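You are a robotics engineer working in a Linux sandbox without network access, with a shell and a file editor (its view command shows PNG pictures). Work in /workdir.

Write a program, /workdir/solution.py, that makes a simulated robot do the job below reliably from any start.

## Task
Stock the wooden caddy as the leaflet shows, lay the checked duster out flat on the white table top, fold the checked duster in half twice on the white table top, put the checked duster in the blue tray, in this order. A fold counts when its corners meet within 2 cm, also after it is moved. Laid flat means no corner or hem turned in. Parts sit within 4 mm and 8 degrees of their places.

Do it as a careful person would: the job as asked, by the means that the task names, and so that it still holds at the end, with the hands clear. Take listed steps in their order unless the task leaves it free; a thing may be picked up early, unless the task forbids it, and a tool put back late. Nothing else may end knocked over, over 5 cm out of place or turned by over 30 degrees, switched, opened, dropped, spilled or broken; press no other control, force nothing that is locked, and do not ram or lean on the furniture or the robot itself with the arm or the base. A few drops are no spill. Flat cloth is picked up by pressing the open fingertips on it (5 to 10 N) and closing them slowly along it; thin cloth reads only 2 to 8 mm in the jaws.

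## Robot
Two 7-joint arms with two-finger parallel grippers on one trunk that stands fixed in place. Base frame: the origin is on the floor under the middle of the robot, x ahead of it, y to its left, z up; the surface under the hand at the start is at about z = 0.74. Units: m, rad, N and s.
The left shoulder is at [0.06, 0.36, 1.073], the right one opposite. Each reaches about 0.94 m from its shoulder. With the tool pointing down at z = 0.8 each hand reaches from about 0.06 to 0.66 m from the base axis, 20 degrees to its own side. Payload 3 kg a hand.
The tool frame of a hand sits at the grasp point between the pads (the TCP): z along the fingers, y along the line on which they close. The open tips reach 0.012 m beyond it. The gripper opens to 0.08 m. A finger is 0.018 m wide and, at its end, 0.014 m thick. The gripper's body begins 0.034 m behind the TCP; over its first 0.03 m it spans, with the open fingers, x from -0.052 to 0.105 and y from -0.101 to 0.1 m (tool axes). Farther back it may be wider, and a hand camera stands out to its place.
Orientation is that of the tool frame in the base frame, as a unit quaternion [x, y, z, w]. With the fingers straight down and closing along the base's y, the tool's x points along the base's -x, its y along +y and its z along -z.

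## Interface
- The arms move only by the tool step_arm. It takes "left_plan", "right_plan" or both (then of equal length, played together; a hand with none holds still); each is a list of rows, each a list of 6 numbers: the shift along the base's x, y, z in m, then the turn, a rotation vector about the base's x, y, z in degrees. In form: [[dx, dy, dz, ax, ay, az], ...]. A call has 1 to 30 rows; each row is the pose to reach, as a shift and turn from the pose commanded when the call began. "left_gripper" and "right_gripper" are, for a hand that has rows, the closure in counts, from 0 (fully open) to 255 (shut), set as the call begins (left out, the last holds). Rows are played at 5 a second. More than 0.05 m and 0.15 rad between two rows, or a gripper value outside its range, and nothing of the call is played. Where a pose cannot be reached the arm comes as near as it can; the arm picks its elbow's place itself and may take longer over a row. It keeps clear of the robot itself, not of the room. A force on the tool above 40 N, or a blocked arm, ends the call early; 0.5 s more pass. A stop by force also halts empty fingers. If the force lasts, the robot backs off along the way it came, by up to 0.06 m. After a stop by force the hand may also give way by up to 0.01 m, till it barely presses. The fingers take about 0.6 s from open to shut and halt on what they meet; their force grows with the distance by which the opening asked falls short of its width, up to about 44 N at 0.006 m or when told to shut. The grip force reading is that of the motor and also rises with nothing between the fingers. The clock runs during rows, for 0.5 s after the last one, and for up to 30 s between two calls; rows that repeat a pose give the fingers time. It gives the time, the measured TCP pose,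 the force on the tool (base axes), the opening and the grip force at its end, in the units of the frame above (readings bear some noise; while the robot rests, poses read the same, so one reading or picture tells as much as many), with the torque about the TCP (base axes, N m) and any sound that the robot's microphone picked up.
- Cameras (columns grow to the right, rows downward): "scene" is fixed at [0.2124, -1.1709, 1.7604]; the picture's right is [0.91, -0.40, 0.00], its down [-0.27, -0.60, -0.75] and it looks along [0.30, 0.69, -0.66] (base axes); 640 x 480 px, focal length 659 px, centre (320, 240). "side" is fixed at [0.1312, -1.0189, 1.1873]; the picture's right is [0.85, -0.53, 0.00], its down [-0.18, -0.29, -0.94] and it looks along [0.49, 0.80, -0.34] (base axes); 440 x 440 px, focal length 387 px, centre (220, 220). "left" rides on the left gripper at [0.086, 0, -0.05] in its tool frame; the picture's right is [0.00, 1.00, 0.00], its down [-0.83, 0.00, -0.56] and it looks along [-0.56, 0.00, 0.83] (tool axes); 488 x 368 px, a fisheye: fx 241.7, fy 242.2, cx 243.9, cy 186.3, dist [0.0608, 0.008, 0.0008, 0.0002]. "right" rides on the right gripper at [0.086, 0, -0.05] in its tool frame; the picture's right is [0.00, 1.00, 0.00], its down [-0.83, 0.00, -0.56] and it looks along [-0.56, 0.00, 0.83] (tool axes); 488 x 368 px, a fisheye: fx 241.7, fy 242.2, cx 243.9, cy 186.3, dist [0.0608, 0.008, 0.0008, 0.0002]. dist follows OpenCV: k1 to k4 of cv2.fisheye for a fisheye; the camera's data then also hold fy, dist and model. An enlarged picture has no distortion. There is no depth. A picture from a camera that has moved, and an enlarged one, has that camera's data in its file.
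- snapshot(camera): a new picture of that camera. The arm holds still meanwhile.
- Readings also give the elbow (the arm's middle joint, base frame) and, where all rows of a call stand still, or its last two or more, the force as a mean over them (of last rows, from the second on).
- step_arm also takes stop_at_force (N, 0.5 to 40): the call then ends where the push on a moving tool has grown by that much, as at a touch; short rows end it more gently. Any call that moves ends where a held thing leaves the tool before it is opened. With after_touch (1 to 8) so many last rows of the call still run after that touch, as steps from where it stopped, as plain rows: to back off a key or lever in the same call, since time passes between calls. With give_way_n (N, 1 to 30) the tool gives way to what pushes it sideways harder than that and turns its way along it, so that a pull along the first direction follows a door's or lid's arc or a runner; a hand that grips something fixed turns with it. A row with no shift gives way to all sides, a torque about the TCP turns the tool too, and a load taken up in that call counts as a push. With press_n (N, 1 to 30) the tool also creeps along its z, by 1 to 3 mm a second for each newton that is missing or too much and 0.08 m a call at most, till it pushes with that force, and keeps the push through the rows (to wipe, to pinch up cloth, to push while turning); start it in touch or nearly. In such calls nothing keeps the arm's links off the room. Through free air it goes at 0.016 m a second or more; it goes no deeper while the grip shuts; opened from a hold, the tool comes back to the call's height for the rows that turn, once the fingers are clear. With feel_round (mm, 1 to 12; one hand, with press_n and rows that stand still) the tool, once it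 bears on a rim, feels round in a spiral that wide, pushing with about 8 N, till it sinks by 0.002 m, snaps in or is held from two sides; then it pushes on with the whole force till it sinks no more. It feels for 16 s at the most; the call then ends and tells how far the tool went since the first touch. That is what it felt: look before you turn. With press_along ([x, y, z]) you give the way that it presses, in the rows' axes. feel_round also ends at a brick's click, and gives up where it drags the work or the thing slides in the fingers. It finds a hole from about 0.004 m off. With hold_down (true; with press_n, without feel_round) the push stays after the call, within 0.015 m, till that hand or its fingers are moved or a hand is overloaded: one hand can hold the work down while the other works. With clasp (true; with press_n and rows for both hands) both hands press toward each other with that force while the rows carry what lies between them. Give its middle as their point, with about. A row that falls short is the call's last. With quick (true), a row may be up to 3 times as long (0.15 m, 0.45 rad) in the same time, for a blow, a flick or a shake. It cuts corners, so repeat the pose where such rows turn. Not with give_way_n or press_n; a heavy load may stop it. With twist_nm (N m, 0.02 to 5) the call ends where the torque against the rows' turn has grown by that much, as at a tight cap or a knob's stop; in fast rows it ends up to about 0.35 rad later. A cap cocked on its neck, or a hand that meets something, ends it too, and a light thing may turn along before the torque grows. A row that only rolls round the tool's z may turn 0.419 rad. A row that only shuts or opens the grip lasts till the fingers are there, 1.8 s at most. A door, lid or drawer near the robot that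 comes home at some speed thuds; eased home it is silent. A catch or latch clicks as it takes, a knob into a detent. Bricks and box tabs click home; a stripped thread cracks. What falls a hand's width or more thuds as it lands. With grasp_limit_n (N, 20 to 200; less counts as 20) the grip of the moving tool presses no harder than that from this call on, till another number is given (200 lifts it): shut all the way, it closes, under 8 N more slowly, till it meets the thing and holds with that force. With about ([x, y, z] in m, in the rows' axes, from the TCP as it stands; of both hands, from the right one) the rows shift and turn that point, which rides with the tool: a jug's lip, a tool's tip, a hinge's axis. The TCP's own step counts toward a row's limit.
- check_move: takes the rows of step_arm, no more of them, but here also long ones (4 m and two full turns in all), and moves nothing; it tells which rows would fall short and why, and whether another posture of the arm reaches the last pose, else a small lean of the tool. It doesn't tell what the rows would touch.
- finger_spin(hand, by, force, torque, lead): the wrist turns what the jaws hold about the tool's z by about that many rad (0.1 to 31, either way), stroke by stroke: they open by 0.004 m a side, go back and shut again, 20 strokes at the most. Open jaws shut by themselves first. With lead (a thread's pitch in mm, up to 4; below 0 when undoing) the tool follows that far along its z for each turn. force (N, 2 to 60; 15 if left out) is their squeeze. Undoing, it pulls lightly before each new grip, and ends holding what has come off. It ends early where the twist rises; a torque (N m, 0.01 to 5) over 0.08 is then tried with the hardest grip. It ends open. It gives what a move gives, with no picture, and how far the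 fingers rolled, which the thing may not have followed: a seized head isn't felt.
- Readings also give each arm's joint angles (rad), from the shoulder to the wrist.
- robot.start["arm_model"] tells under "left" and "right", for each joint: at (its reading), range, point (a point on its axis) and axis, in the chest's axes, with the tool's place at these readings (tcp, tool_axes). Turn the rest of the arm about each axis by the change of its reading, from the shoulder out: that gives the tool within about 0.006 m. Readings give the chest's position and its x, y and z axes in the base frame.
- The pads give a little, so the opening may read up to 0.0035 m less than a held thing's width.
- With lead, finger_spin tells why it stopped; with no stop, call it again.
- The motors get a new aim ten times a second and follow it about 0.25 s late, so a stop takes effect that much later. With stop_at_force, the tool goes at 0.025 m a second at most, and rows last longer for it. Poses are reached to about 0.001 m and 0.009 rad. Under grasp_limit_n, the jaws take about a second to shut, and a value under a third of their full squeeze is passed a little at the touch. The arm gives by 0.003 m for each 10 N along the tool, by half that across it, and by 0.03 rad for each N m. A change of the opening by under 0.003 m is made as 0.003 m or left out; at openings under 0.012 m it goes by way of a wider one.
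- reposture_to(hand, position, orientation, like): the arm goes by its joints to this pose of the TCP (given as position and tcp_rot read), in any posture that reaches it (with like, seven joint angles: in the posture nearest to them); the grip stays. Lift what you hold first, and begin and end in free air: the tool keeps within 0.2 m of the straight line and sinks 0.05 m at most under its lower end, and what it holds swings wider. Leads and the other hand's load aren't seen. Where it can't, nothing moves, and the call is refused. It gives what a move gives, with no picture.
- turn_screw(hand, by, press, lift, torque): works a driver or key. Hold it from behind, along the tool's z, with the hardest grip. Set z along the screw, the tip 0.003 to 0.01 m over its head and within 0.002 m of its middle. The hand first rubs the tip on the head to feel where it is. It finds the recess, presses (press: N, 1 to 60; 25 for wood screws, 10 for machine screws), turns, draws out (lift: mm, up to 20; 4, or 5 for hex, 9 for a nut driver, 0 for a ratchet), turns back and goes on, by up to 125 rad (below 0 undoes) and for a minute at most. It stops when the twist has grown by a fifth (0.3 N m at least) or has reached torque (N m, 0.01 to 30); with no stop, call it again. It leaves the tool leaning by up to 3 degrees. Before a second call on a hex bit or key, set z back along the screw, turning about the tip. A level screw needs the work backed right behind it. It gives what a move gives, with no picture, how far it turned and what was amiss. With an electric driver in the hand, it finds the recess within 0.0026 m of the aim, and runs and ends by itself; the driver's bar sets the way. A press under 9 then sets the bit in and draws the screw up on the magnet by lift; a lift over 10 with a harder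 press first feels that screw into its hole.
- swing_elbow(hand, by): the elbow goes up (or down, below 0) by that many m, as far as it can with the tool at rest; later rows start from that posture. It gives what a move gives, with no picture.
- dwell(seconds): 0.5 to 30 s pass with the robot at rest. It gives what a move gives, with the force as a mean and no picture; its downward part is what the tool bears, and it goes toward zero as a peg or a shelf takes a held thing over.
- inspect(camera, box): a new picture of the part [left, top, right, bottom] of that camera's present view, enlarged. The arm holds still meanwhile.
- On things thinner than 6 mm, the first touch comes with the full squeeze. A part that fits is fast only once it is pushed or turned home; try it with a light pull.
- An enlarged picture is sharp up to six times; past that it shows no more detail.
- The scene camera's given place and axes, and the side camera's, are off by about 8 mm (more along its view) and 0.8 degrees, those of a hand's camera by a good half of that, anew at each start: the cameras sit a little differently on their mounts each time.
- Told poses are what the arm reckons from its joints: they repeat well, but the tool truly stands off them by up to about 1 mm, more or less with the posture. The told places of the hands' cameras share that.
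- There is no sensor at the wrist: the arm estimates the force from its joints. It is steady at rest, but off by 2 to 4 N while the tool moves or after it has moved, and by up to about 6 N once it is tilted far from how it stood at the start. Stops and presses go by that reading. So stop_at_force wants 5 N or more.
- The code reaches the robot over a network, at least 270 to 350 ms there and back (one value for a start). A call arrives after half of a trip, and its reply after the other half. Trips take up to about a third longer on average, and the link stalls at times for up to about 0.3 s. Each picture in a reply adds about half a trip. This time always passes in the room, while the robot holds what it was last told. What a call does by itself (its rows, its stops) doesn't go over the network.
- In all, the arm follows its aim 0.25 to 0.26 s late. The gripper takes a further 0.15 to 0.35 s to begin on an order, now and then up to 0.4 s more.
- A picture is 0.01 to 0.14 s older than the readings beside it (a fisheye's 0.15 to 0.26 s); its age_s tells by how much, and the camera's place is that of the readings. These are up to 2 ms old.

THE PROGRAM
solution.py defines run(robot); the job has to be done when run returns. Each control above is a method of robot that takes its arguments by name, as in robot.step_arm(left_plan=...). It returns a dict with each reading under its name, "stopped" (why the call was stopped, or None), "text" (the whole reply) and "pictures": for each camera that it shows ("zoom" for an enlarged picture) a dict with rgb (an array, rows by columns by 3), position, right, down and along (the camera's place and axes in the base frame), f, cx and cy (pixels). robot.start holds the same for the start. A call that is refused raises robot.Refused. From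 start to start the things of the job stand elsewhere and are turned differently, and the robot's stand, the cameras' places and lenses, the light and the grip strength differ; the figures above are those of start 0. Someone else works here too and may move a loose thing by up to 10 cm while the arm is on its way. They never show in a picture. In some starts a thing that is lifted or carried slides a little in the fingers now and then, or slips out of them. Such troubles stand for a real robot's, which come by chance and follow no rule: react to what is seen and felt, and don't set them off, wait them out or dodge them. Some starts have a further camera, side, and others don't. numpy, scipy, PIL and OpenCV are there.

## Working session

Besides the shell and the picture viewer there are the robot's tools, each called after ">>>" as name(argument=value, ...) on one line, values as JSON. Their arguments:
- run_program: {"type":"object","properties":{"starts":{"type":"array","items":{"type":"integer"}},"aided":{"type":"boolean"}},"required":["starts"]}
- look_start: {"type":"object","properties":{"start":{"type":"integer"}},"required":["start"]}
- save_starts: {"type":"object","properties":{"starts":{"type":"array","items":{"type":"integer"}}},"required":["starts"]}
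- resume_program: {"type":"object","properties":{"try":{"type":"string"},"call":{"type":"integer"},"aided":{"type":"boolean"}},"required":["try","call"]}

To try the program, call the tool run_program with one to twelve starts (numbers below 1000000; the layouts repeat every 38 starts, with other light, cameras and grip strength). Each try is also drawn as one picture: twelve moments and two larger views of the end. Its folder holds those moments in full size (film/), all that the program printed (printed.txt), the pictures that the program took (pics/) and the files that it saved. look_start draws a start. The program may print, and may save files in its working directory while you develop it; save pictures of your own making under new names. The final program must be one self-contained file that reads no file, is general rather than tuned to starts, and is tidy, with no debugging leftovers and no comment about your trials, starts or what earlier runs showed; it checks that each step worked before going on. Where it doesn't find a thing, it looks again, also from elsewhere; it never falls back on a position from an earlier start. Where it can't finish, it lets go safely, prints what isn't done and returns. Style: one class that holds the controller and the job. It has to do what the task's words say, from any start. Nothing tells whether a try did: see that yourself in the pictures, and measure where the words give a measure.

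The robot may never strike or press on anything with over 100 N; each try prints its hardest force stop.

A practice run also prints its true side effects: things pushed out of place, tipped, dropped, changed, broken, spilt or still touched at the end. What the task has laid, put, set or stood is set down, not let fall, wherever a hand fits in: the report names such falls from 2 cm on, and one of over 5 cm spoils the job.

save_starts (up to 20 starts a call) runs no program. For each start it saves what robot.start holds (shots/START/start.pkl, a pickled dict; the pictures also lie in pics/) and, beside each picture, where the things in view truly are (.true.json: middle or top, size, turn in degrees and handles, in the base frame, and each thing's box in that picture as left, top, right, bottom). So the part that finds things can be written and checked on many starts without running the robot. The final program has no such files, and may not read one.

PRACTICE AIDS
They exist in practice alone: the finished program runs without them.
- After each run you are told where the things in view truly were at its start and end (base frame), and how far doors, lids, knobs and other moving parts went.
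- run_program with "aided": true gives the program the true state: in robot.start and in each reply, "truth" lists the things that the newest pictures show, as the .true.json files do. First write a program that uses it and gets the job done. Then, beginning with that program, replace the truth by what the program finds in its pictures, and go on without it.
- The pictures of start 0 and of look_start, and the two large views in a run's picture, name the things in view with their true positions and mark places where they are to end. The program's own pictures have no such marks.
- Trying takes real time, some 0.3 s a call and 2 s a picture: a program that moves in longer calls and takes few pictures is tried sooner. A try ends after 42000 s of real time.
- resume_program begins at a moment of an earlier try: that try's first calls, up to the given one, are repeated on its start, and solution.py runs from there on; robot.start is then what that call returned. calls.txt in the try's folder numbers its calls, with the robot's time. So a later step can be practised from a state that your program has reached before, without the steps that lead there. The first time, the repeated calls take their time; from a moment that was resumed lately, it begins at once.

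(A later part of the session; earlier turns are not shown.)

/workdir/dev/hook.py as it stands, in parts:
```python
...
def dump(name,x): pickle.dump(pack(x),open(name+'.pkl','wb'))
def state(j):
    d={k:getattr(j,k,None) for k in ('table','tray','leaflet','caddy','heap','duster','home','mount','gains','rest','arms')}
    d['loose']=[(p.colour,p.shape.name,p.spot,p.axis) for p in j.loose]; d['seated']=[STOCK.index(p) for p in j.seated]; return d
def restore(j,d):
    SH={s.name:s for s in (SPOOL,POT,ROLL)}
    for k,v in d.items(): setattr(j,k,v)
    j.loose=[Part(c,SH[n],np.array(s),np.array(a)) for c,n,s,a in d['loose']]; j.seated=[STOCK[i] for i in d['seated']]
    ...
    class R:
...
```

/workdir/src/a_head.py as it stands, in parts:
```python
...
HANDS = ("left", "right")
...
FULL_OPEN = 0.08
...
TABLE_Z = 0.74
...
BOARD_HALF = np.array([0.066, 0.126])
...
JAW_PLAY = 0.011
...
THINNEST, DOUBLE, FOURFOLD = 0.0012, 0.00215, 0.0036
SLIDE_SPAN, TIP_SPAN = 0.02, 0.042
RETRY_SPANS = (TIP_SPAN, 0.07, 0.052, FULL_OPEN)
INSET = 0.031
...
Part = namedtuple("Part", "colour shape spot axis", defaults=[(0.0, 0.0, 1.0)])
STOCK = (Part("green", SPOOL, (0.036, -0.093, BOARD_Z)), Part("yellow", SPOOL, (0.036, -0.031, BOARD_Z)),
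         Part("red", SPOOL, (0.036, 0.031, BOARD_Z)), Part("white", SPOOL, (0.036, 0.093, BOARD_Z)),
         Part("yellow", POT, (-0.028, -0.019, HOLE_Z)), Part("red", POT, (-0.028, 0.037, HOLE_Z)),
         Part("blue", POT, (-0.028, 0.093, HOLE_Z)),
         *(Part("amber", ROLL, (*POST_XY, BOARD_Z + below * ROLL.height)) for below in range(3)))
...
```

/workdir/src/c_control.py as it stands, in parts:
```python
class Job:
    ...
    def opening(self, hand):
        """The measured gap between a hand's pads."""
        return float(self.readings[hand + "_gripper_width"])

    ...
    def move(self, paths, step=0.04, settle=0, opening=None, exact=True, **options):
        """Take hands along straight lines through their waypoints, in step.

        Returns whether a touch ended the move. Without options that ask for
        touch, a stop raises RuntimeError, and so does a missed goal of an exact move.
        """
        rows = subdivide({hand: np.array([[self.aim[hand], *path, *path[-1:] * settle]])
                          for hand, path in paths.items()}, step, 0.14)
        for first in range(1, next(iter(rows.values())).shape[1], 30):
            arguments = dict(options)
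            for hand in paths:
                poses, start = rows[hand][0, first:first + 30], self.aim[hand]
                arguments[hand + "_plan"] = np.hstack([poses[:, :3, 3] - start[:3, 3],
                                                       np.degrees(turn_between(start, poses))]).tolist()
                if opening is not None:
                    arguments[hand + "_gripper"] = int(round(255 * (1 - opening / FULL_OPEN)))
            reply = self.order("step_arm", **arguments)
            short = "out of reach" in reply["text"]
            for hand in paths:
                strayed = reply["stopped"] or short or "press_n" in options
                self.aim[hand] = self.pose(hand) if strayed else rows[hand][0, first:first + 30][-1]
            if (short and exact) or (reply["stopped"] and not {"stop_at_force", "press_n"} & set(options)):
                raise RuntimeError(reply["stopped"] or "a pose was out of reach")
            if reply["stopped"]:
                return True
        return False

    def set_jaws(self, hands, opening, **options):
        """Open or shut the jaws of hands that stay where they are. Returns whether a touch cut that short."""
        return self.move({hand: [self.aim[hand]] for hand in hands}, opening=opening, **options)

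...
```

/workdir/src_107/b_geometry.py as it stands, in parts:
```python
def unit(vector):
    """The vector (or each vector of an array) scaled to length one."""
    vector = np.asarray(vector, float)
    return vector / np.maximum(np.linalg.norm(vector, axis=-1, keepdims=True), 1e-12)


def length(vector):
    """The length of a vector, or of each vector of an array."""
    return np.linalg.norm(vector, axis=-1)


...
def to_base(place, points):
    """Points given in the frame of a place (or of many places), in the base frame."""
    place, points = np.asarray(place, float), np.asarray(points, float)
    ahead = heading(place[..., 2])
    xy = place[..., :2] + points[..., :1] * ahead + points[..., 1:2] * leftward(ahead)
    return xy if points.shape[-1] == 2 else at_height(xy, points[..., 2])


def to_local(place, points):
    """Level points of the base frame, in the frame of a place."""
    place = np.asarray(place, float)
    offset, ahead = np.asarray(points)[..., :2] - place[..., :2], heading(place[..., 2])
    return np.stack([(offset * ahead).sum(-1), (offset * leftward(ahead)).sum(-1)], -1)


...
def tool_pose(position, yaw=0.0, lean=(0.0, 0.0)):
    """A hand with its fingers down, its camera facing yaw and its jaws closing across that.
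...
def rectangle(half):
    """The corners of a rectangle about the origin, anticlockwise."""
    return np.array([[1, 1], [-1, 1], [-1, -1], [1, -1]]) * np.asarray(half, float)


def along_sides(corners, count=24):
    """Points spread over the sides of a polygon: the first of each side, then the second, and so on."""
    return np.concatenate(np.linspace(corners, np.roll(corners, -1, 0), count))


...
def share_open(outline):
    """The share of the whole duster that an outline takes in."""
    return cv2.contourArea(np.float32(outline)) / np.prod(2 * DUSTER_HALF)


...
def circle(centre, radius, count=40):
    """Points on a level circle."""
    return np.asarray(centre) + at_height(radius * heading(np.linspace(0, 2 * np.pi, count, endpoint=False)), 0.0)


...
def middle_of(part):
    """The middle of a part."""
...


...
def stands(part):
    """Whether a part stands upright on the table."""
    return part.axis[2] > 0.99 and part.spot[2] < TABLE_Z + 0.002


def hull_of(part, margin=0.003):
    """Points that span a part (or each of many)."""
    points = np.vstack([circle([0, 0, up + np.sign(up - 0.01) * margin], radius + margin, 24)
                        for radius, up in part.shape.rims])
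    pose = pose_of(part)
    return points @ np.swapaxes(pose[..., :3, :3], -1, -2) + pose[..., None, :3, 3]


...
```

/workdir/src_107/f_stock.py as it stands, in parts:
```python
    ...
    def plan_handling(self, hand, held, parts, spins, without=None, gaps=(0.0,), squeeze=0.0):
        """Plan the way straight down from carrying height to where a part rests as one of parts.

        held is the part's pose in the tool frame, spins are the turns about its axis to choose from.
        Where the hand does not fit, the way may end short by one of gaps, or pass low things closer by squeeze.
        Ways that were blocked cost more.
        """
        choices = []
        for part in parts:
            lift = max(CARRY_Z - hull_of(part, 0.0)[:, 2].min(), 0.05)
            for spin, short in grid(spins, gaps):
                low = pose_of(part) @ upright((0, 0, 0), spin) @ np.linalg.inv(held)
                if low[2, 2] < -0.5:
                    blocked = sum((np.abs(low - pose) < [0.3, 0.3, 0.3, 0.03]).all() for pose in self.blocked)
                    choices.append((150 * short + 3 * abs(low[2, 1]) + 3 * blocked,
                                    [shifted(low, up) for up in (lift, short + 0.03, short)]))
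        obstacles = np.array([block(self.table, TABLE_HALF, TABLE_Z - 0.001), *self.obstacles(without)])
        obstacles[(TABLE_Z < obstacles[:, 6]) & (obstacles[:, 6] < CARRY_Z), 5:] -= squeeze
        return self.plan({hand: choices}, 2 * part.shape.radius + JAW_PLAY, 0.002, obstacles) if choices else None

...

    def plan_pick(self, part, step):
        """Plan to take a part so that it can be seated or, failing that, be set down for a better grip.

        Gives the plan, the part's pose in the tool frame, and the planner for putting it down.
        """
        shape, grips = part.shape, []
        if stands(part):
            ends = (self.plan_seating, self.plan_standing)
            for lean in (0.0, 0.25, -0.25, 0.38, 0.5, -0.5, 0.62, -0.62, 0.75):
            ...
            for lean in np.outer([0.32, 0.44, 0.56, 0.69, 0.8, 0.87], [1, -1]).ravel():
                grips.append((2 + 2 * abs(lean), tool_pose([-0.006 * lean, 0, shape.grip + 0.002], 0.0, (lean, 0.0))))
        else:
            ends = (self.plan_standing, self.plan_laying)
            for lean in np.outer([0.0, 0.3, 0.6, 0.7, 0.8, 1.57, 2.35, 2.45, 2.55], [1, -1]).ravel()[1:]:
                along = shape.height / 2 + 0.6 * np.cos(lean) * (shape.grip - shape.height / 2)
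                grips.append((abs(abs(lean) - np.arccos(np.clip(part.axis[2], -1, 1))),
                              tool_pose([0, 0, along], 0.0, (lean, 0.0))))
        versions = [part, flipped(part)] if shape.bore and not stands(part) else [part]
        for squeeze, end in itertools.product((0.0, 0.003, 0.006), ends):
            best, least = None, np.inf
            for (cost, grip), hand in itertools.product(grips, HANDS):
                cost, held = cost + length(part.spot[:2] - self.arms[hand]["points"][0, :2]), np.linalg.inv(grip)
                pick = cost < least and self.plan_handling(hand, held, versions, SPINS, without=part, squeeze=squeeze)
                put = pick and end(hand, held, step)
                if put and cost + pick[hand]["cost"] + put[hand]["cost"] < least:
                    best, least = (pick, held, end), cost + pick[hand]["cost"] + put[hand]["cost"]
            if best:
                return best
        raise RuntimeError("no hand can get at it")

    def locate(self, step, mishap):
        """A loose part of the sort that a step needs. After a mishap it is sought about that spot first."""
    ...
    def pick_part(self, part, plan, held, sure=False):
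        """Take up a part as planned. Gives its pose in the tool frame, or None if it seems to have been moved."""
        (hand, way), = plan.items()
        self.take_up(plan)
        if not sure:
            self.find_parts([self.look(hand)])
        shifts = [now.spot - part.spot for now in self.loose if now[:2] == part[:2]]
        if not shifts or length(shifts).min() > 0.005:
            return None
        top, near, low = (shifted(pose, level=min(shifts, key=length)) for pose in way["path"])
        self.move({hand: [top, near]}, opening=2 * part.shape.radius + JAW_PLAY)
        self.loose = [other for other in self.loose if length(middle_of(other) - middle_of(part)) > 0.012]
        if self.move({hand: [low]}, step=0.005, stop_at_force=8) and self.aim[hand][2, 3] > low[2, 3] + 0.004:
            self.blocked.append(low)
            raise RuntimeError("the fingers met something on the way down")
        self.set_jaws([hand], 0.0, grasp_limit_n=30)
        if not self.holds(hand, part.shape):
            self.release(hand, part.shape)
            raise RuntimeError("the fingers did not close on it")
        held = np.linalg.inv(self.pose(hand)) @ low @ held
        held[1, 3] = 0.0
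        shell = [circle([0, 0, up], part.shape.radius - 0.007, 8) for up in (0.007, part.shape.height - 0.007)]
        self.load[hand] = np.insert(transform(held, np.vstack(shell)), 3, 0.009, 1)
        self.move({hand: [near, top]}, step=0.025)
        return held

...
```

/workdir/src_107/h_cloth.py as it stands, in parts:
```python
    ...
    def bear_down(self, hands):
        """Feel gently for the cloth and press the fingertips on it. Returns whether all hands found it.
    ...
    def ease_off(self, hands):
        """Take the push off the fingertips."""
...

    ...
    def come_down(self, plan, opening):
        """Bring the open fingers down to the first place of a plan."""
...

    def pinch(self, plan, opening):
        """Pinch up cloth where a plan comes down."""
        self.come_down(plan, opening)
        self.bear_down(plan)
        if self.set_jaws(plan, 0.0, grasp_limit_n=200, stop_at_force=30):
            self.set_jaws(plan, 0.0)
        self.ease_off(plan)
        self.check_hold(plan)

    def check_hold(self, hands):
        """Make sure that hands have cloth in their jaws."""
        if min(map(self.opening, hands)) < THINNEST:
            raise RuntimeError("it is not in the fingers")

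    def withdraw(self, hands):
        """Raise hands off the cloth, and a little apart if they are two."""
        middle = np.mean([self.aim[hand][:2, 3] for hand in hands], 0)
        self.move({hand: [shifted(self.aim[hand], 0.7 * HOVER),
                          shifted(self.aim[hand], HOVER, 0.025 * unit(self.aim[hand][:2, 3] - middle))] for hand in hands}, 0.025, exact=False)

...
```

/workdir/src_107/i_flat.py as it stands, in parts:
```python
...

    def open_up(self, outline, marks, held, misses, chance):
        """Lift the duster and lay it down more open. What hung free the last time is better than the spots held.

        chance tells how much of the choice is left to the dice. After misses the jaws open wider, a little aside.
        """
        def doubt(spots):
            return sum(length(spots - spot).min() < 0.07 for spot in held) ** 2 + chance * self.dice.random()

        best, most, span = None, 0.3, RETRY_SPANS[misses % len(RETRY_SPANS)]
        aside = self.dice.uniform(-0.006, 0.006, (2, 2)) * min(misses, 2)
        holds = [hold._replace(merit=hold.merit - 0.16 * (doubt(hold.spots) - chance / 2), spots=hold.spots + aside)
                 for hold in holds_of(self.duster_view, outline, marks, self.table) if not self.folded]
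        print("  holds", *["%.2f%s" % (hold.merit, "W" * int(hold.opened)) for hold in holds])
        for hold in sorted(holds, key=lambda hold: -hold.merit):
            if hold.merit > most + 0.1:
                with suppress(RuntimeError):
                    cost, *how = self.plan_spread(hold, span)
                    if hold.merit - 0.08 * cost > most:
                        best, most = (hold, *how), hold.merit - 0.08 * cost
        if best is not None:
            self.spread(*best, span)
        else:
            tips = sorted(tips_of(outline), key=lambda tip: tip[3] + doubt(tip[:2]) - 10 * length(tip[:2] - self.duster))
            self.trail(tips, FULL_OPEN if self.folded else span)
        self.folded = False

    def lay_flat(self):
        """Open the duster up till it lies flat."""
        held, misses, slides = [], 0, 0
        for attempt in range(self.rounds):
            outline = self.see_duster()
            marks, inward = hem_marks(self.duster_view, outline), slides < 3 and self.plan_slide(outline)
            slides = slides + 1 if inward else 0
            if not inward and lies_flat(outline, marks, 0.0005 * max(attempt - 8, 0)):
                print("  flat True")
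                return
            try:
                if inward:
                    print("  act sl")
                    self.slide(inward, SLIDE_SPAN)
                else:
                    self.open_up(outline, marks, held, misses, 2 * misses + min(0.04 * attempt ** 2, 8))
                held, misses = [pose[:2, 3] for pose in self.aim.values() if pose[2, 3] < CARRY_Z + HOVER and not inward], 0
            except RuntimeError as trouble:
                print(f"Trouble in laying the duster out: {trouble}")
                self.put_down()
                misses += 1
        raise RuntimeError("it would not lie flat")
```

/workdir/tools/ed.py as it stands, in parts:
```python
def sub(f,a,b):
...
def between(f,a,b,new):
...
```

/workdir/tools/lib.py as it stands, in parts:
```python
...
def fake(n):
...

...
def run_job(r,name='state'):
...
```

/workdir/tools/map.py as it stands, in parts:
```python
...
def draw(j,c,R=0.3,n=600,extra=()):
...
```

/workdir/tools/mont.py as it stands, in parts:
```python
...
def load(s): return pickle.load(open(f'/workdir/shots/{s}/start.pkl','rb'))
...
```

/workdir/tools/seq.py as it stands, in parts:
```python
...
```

View /workdir/view/a.png

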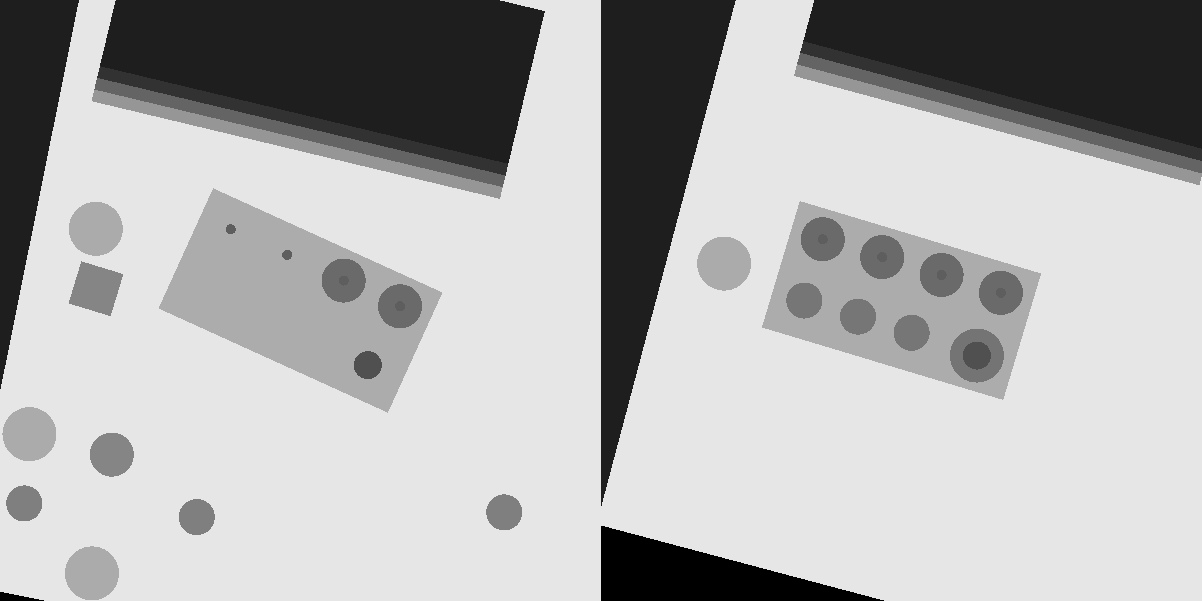

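```bash
cd /workdir/tools; python3 seq.py 6 300 ../runs/107_start241 $(seq 5 28)
```

```text
(no output)
```

View /workdir/view/a.png

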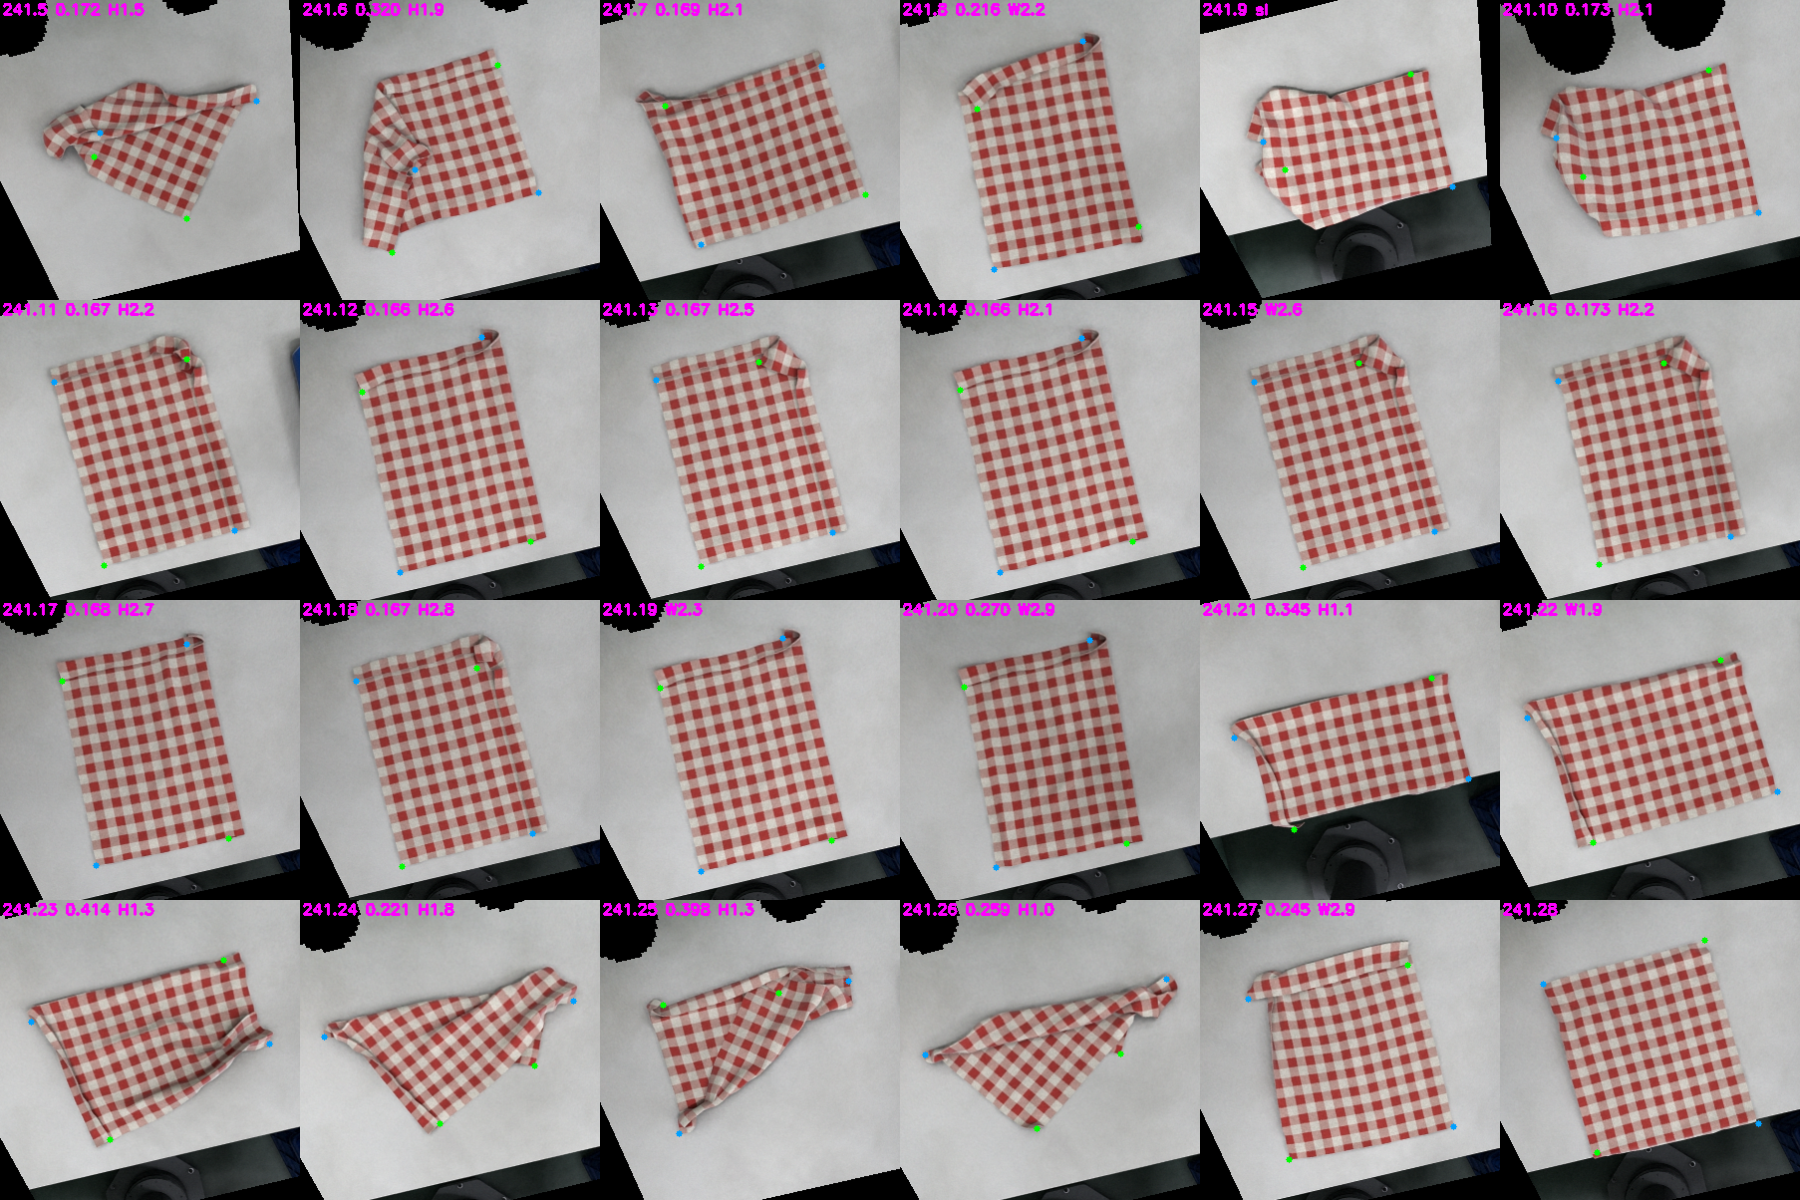

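```bash
cd /workdir; for r in runs/107*; do grep -B8 "not in the fingers" $r/log.txt | grep -v "repo\|^--" | sed 's/the force on.*//; s/stop_at_force//' | awk -v r=$r '/act/{print r, $2} /step/{a[n++%4]=$0} /Trouble/{for(i=0;i<4;i++) if(i>=1&&i<3) print a[(n+i)%4]}' | cut -c1-170; done
```

```text
#337 690.3/1134 step  l n3 p[0.569, -0.0767, 0.7557] f[-1.5, 0.2, 3.7] w0.042 r n3 p[0.7539, -0.2178, 0.7574] f[-1.5, 1.6, 4.9] w0.0418  
#338 696.1/1157 step  l n1 p[0.5691, -0.0768, 0.7557] f[-0.6, 0.4, 5.9] w0.0026 r n1 p[0.7536, -0.2176, 0.7576] f[2.5, 2.9, 5.3] w0.0   
#227 457.7/615 step  l n3 p[0.442, 0.237, 0.7547] f[-0.9, 1.0, 3.7] w0.042 r n3 p[0.5574, -0.0281, 0.7551] f[-0.2, -0.5, 4.3] w0.0418  
#228 461.1/630 step  l n1 p[0.4419, 0.2368, 0.7546] f[0.4, 1.2, 3.6] w0.0028 r n1 p[0.5573, -0.0285, 0.7552] f[1.2, -0.5, 4.4] w0.0   
#488 1155.7/2384 step  l n3 p[0.734, 0.1394, 0.7538] f[-0.3, 0.2, 2.1] w0.0422 r n3 p[0.4675, 0.0694, 0.7537] f[0.6, -0.2, 4.5] w0.0424  
#489 1158.0/2390 step  l n1 p[0.7337, 0.1393, 0.7539] f[-0.2, 0.8, 2.3] w0.0 r n1 p[0.4679, 0.0697, 0.7537] f[-0.5, -1.1, 4.0] w0.0022   
#571 1368.1/2759 step  l n3 p[0.7381, 0.143, 0.7539] f[1.0, 0.1, 1.8] w0.0422 r n3 p[0.4612, 0.0809, 0.7539] f[0.9, 0.7, 2.7] w0.0422  
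#572 1370.6/2766 step  l n1 p[0.7379, 0.1435, 0.7539] f[1.2, 0.4, 2.4] w0.0 r n1 p[0.4616, 0.0812, 0.7539] f[0.8, -0.8, 5.8] w0.0022   
#626 1507.7/3009 step  l n3 p[0.4531, 0.0839, 0.7539] f[-0.6, 0.9, 3.6] w0.0418 r n3 p[0.5361, -0.2088, 0.7539] f[-0.6, -0.8, 5.3] w0.0416  
#627 1510.4/3016 step  l n1 p[0.4529, 0.0837, 0.7539] f[-0.6, 0.6, 5.7] w0.0 r n1 p[0.5363, -0.2085, 0.7539] f[2.1, 0.6, 4.6] w0.0022   
#578 1208.0/2096 step  l n3 p[0.5954, 0.0325, 0.7602] f[-1.2, 0.6, 5.5] w0.0419 r n3 p[0.4781, -0.0681, 0.7573] f[-2.0, 1.7, 5.8] w0.0419  
#579 1213.9/2123 step  l n1 p[0.5953, 0.0316, 0.76] f[0.1, -1.4, 3.7] w0.0 r n1 p[0.478, -0.0679, 0.7574] f[-1.4, 1.6, 8.3] w0.0061   
#653 1422.2/2623 step  l n20 p[0.3365, 0.0435, 1.1336] f[-1.5, -0.3, -0.2] w0.0032 r n20 p[0.2872, -0.1565, 1.1343] f[0.7, 0.7, -0.7] w0.0029  
#654 1424.7/2630 step  l n13 p[0.3469, 0.0834, 1.1343] f[-0.4, 0.8, 0.2] w0.0 r n13 p[0.2777, -0.1977, 1.1337] f[0.3, 1.6, 0.5] w0.0029   stopped in row 10 (left hand): t
#254 490.2/737 step  l n3 p[0.6149, -0.2146, 0.7553] f[-0.5, 1.4, 2.7] w0.0416 r n3 p[0.755, -0.3432, 0.7567] f[-1.3, 1.0, 3.2] w0.0419  
#255 496.0/754 step  l n1 p[0.6151, -0.2149, 0.7552] f[-1.0, 1.3, 2.5] w0.0026 r n1 p[0.7551, -0.3435, 0.7568] f[-3.1, -1.3, 2.2] w0.0   
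#524 1131.3/2191 step  l n9 p[0.5317, 0.1484, 0.7524] f[0.5, 3.6, 2.3] w0.0416   stopped in row 9 (left hand): 
#525 1133.5/2198 step  r n9 p[0.5589, -0.0994, 0.7568] f[-1.2, -1.2, 1.7] w0.0416   stopped in row 7 (right hand): 
#526 1134.9/2204 step  l n3 p[0.5314, 0.1483, 0.7534] f[0.8, 1.8, 1.2] w0.0416 r n3 p[0.559, -0.0994, 0.7564] f[-2.5, -1.4, 4.6] w0.0413  
#527 1140.8/2228 step  l n1 p[0.5311, 0.1485, 0.7536] f[0.7, 1.7, 1.8] w0.0043 r n1 p[0.5588, -0.0995, 0.7563] f[-1.1, -0.1, 2.8] w0.0   
#273 572.9/861 step  l n3 p[0.7563, -0.0032, 0.7543] f[1.0, -0.1, 3.7] w0.0415 r n3 p[0.4813, -0.0472, 0.7534] f[1.1, -0.5, 5.3] w0.0423  
#274 578.8/897 step  l n1 p[0.7566, -0.0033, 0.7543] f[0.4, -0.4, 3.8] w0.0023 r n1 p[0.4814, -0.0471, 0.7535] f[1.0, 0.2, 4.9] w0.0006   
```

```bash
cd /workdir && python3 - <<'E'
exec(open('tools/ed.py').read())
between('src/h_cloth.py','    def pinch(self','    def check_hold','''    def pinch(self, plan, opening):
        """Pinch up cloth where a plan comes down. A hand that misses it tries once more, with its jaws wider."""
        self.come_down(plan, opening)
        self.gather(plan)
        for hand in plan:
            if self.opening(hand) < THINNEST:
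                print("Trouble repinch")
                self.set_jaws([hand], WIDE_SPAN)
                self.gather([hand])
        self.check_hold(plan)

    def gather(self, hands):
        """Press the open fingertips on the cloth just under them and shut them along it."""
        self.bear_down(hands)
        if self.set_jaws(hands, 0.0, grasp_limit_n=200, stop_at_force=30):
            self.set_jaws(hands, 0.0)
        self.ease_off(hands)

''')
sub('src/a_head.py','''SLIDE_SPAN, TIP_SPAN = 0.02, 0.042
RETRY_SPANS = (TIP_SPAN, 0.07, 0.052, FULL_OPEN)''','''SLIDE_SPAN, TIP_SPAN, WIDE_SPAN = 0.02, 0.042, 0.07
RETRY_SPANS = (TIP_SPAN, WIDE_SPAN, 0.052, FULL_OPEN)''')
between('src/i_flat.py','    def open_up(self','        best, most, span','''    def open_up(self, outline, marks, held, stuck, misses, chance):
        """Lift the duster and lay it down more open. What hung free the last time is better than the spots held.

        If that left it stuck, it is best taken crosswise now. After misses the jaws open wider, a little aside.
        chance tells how much of the choice is left to the dice.
        """
        def doubt(spots):
            alike = (unit(spots[0] - spots[-1]) @ unit(held[0] - held[-1])) ** 2 if held and stuck else 0.0
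            return sum(length(spots - spot).min() < 0.07 for spot in held) ** 2 + 6 * alike + chance * self.dice.random()

''')
sub('src/i_flat.py','doubt(tip[:2])','doubt(tip[None, :2])')
sub('src/i_flat.py','held, misses, slides = [], 0, 0','held, misses, slides, share = [], 0, 0, 0.0')
sub('src/i_flat.py','''            slides = slides + 1 if inward else 0
''','''            slides = slides + 1 if inward else 0
            stuck, share = 0.7 < share_open(outline) < share + 0.03, share_open(outline)
''')
sub('src/i_flat.py','held, misses, 2 * misses','held, stuck, misses, 2 * misses')
E
cat tools/feas6.py; cat tools/map.py; ls -la /tmp/bad*.pkl; grep -n "def caddy_obstacles" -A22 src/*.py
```

```text
from lib import *
import sys
rng=np.random.default_rng(int(sys.argv[1])); bad=[]
for s in range(int(sys.argv[1]),38,2):
    if s==10: continue
    j=truth_job(s); out=[s]
    for step in STOCK:
        part=j.locate(step,None); j.loose=[q for q in j.loose if q is not part]
        for _ in range(200):
            mid=part.spot[:2]+rng.normal(0,0.035,2)+(rng.random()<0.4)*rng.random()*(to_base(j.caddy,step.spot)[:2]-part.spot[:2])
            if step.shape is ROLL: p=part._replace(spot=at_height(mid,TABLE_Z))
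            else:
                ax=at_height(heading(rng.uniform(0,6.28)),0.0); p=part._replace(spot=at_height(mid,TABLE_Z+step.shape.radius)-ax*step.shape.height/2,axis=ax)
            H=hull_of(p,0.0)
            if gap(j.obstacles(),H).min()>0 and within(j.table,TABLE_HALF,H).all(): break
        j.loose.append(p)
        try: j.plan_pick(p,step); out.append('.')
        except RuntimeError: out.append('X'); bad.append((s,STOCK.index(step),state(j)))
        j.loose.pop(); j.seated.append(step)
    print(*out,flush=True); pickle.dump(bad,open('/tmp/bad%s.pkl'%sys.argv[1],'wb'))
from lib import *
def draw(j,c,R=0.3,n=600,extra=()):
    P=level_grid(c,R,2*R/n,0)[...,:2]; h=np.zeros(P.shape[:2]); h[within(j.table,TABLE_HALF,P)]=230
    for o in sorted(j.obstacles(),key=lambda o:o[6]): h[side_gap(o,P)<0]=max(200-(o[6]-TABLE_Z)*1500,30)
    return topshow(np.dstack([h]*3))
if __name__=='__main__':
    ims=[]
    for r in sys.argv[1:]:
        j=run_job('../runs/'+r,'stocked'); print([(p.colour,p.shape.name,p.spot,to_local(j.table,p.spot)) for p in j.loose]); ims.append(draw(j,j.caddy))
    montage(ims,2,'../view/a.png')
-rw-r--r-- 1 agent agent 58627 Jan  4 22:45 /tmp/bad0.pkl
-rw-r--r-- 1 agent agent 63063 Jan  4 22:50 /tmp/bad1.pkl
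src/e_parts.py:3:    def caddy_obstacles(self, without=None):
src/e_parts.py-4-        """The caddy, the parts and the crumpled duster, which yields about the part left out, as obstacles.
src/e_parts.py-5-
src/e_parts.py-6-        Till the caddy is found, the whole table counts as that high.
src/e_parts.py-7-        """
src/e_parts.py-8-        if self.caddy is None:
src/e_parts.py-9-            return [block(self.table, TABLE_HALF, POST_Z)]
src/e_parts.py-10-        heap = np.array(self.heap)
src/e_parts.py-11-        for cloth in heap if without is not None else ():
src/e_parts.py-12-            cloth[5] -= max(without.shape.radius + 0.012 - side_gap(cloth, middle_of(without)), 0)
src/e_parts.py-13-        return [block(self.caddy, BOARD_HALF, BOARD_Z),
src/e_parts.py-14-                block([*to_base(self.caddy, POST_XY), 0.0], (0, 0), POST_Z, POST_RADIUS),
src/e_parts.py-15-                *(block([*to_base(self.caddy, part.spot)[:2], 0.0], (0, 0), PEG_Z, PEG_RADIUS)
src/e_parts.py-16-                  for part in STOCK if part.shape is SPOOL),
src/e_parts.py-17-                *(block_of(part) for part in self.loose + self.in_caddy() if part is not without), *heap]
src/e_parts.py-18-
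src/e_parts.py-19-    def in_caddy(self):
src/e_parts.py-20-        """The parts that are seated, with their spots in the base frame."""
src/e_parts.py-21-        return [part._replace(spot=to_base(self.caddy, part.spot)) for part in self.seated]
src/e_parts.py-22-
src/e_parts.py-23-    def find_caddy(self, views, places):
src/e_parts.py-24-        """Find the caddy by its pattern of colours, searching from places. Tells whether it was seen."""
src/e_parts.py-25-        marks = {"amber": [at_height(grid([-0.06, 0.0, 0.06], [-0.118, -0.06, 0.005, 0.063, 0.118]), BOARD_Z)]}
```

```bash
cd /workdir && python3 - <<'E'
exec(open('tools/ed.py').read())
f='src/f_stock.py'
sub('src/b_geometry.py','''def hull_of(part, margin''','''def span_of(shape, held):
    """How wide a part with this pose in the tool frame is between the jaws."""
    return shape.height if abs(held[1, 2]) > 0.7 else 2 * shape.radius


def grips_of(part):
    """Tool poses, in a part's own frame, that hold it by its side or, if it lies, by its ends, each with its cost."""
    shape, grips = part.shape, []
    if stands(part):
        for lean in (0.0, 0.25, -0.25, 0.38, 0.5, -0.5, 0.62, -0.62, 0.75):
            grips.append((2 * abs(lean), tool_pose([0, 0, shape.grip], 0.0, (lean, 0.0))))
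        for lean in np.outer([0.32, 0.44, 0.56, 0.69, 0.8, 0.87], [1, -1]).ravel():
            grips.append((2 + 2 * abs(lean), tool_pose([-0.006 * lean, 0, shape.grip + 0.002], 0.0, (lean, 0.0))))
        return grips
    for lean in np.outer([0.0, 0.3, 0.6, 0.7, 0.8, 1.57, 2.35, 2.45, 2.55], [1, -1]).ravel()[1:]:
        along = shape.height / 2 + 0.6 * np.cos(lean) * (shape.grip - shape.height / 2)
        grips.append((abs(abs(lean) - np.arccos(np.clip(part.axis[2], -1, 1))), tool_pose([0, 0, along], 0.0, (lean, 0.0))))
    return grips + [(3.0, tool_pose([-0.008, 0, shape.height / 2], yaw, (np.pi / 2, 0.0))) for yaw in (np.pi / 2, -np.pi / 2)]


def hull_of(part, margin''')
sub(f,'2 * part.shape.radius + JAW_PLAY, 0.002','span_of(part.shape, held) + JAW_PLAY, 0.002')
between(f,'    def plan_pick','        versions = ','''    def plan_pick(self, part, step, ends):
        """Plan to take a part so that it can be put down for a step by the first of the planners ends that can.

        Gives the plan, the part's pose in the tool frame and that planner, or None.
        """
''')
sub(f,'itertools.product(grips, HANDS)','itertools.product(grips_of(part), HANDS)')
sub(f,'''        raise RuntimeError("no hand can get at it")
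''','''        return None

    def plan_turn(self, wanted, step):
        """Plan to seat a part, or to set it down for a better grip or, if it is hemmed in, to set a neighbour aside.

        Gives the part to be taken and its step with what plan_pick gives, or None.
        """
        for part in sorted(self.loose, key=lambda other: length(other.spot - wanted.spot)):
            own = step if part[:2] == step[:2] else Part(*part[:3])
            ends = [self.plan_seating] * (own is step and stands(part)) + [self.plan_standing] + [self.plan_laying] * (not stands(part))
            found = length(part.spot - wanted.spot) < 0.14 and self.plan_pick(part, own, ends)
            if found:
                return part, own, *found
        return None
''')
sub('src/b_geometry.py','return part.axis[2] > 0.99 and part.spot[2] < TABLE_Z + 0.002','return bool(part.axis[2] > 0.99 and part.spot[2] < TABLE_Z + 0.002)')
E
cd tools; cat > feas7.py <<'E'
from lib import *
import sys
bad=pickle.load(open('/tmp/bad%s.pkl'%sys.argv[1],'rb')); rest=[]
for s,k,st in bad:
    j=fake(s); restore(j,st); p=j.loose[-1]; step=STOCK[k]
    ends=[j.plan_standing]+[j.plan_laying]*(not stands(p)); out=[s,k,to_local(j.table,middle_of(p)).round(3)]
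    def ok(): return j.plan_pick(p,step,ends[-1:])
    if ok(): out.append('A')
    else:
        j.loose=[q for q in j.loose if q is p or length(q.spot-p.spot)>0.14]
        if ok(): out.append('B')
        else:
            c=j.caddy.copy(); R=to_base(c,along_sides(rectangle(BOARD_HALF))); n=R[length(R-middle_of(p)[:2]).argmin()]
            j.caddy=c+[*0.04*unit(n-middle_of(p)[:2]),0]
            if ok(): out.append('C')
            else: out.append('X'); j.caddy=c; rest.append((s,k,state(j)))
    print(*out,flush=True)
pickle.dump(rest,open('/tmp/rest%s.pkl'%sys.argv[1],'wb'))
E
export OMP_NUM_THREADS=1; time (python3 feas7.py 0 > /tmp/f0.txt 2>&1 & python3 feas7.py 1 > /tmp/f1.txt 2>&1; wait); cat /tmp/f0.txt /tmp/f1.txt | paste - - -
```

```text
Traceback (most recent call last):	  File "/workdir/tools/feas7.py", line 8, in <module>	    if ok(): out.append('A')
Traceback (most recent call last):	  File "/workdir/tools/feas7.py", line 8, in <module>	    if ok(): out.append('A')
real	0m0.528s
user	0m0.787s
sys	0m0.118s
```

```bash
cd /workdir && sed -i 's/flipped(part)\] if shape.bore and/flipped(part)] if part.shape.bore and/' src/f_stock.py; cd tools; export OMP_NUM_THREADS=1; time (python3 feas7.py 0 > /tmp/f0.txt 2>&1 & python3 feas7.py 1 > /tmp/f1.txt 2>&1; wait); cat /tmp/f0.txt /tmp/f1.txt | paste - - -
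```

```text
0 4 [-0.055  0.654] X	2 0 [-0.009  0.588] A	2 2 [-0.147  0.642] A
2 4 [0.041 0.511] A	4 4 [-0.086  0.624] A	6 2 [-0.052  0.628] A
8 4 [-0.025  0.627] C	14 4 [0.055 0.615] X	16 2 [0.069 0.63 ] X
16 4 [-0.07   0.614] C	16 5 [-0.297  0.618] X	18 3 [-0.249  0.611] A
18 4 [-0.107  0.55 ] A	24 4 [-0.019  0.596] B	24 6 [-0.243  0.611] A
30 4 [0.011 0.56 ] A	30 6 [0.061 0.418] C	32 5 [-0.282  0.421] A
36 2 [0.075 0.459] A	1 4 [0.034 0.633] X	5 6 [0.066 0.353] A
7 4 [0.064 0.439] A	9 0 [-0.039  0.646] B	9 2 [-0.091  0.606] B
9 6 [-0.142  0.364] A	11 4 [0.055 0.544] C	13 3 [-0.287  0.649] X
13 4 [0.055 0.546] X	19 3 [-0.251  0.61 ] A	19 4 [0.077 0.527] A
21 0 [-0.203  0.607] A	21 5 [-0.229  0.335] A	25 6 [0.063 0.374] C
31 4 [-0.225  0.652] A	31 9 [0.14  0.604] X	33 5 [-0.293  0.609] A
35 4 [0.028 0.646] A	37 1 [-0.13   0.242] A	37 2 [-0.174  0.645] A
real	0m39.770s
user	1m12.617s
sys	0m0.140s
```

```bash
cd /workdir/tools; cat > t.py <<'E'
from map import *
ims=[]
for s,k,st in pickle.load(open('/tmp/rest0.pkl','rb'))+pickle.load(open('/tmp/rest1.pkl','rb')):
    j=fake(s); restore(j,st); p=j.loose[-1]; im=draw(j,middle_of(p),0.22,360); cv2.putText(im,'%d %d ax %s'%(s,k,p.axis[:2].round(1)),(5,20),0,0.6,(255,0,255),2); cv2.circle(im,(180,180),4,(255,0,0),-1); ims.append(im)
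for r,k in (('101_start196',2),('101_start215',9),('107_start247',6)):
    j=run_job('../runs/'+r,'stocked'); step=STOCK[k]; p=j.locate(step,None); t=j.plan_turn(p,step); print(r,t and (t[0].colour,t[0].shape.name,span_of(t[0].shape,t[3]),t[4].__name__))
    im=draw(j,middle_of(p),0.22,360); cv2.circle(im,(180,180),4,(255,0,0),-1); ims.append(im)
montage(ims,4,'../view/a.png')
E
python3 t.py
```

```text
101_start196 ('red', 'spool', 0.044, 'plan_laying')
101_start215 None
107_start247 ('amber', 'tape roll', 0.054, 'plan_standing')
```

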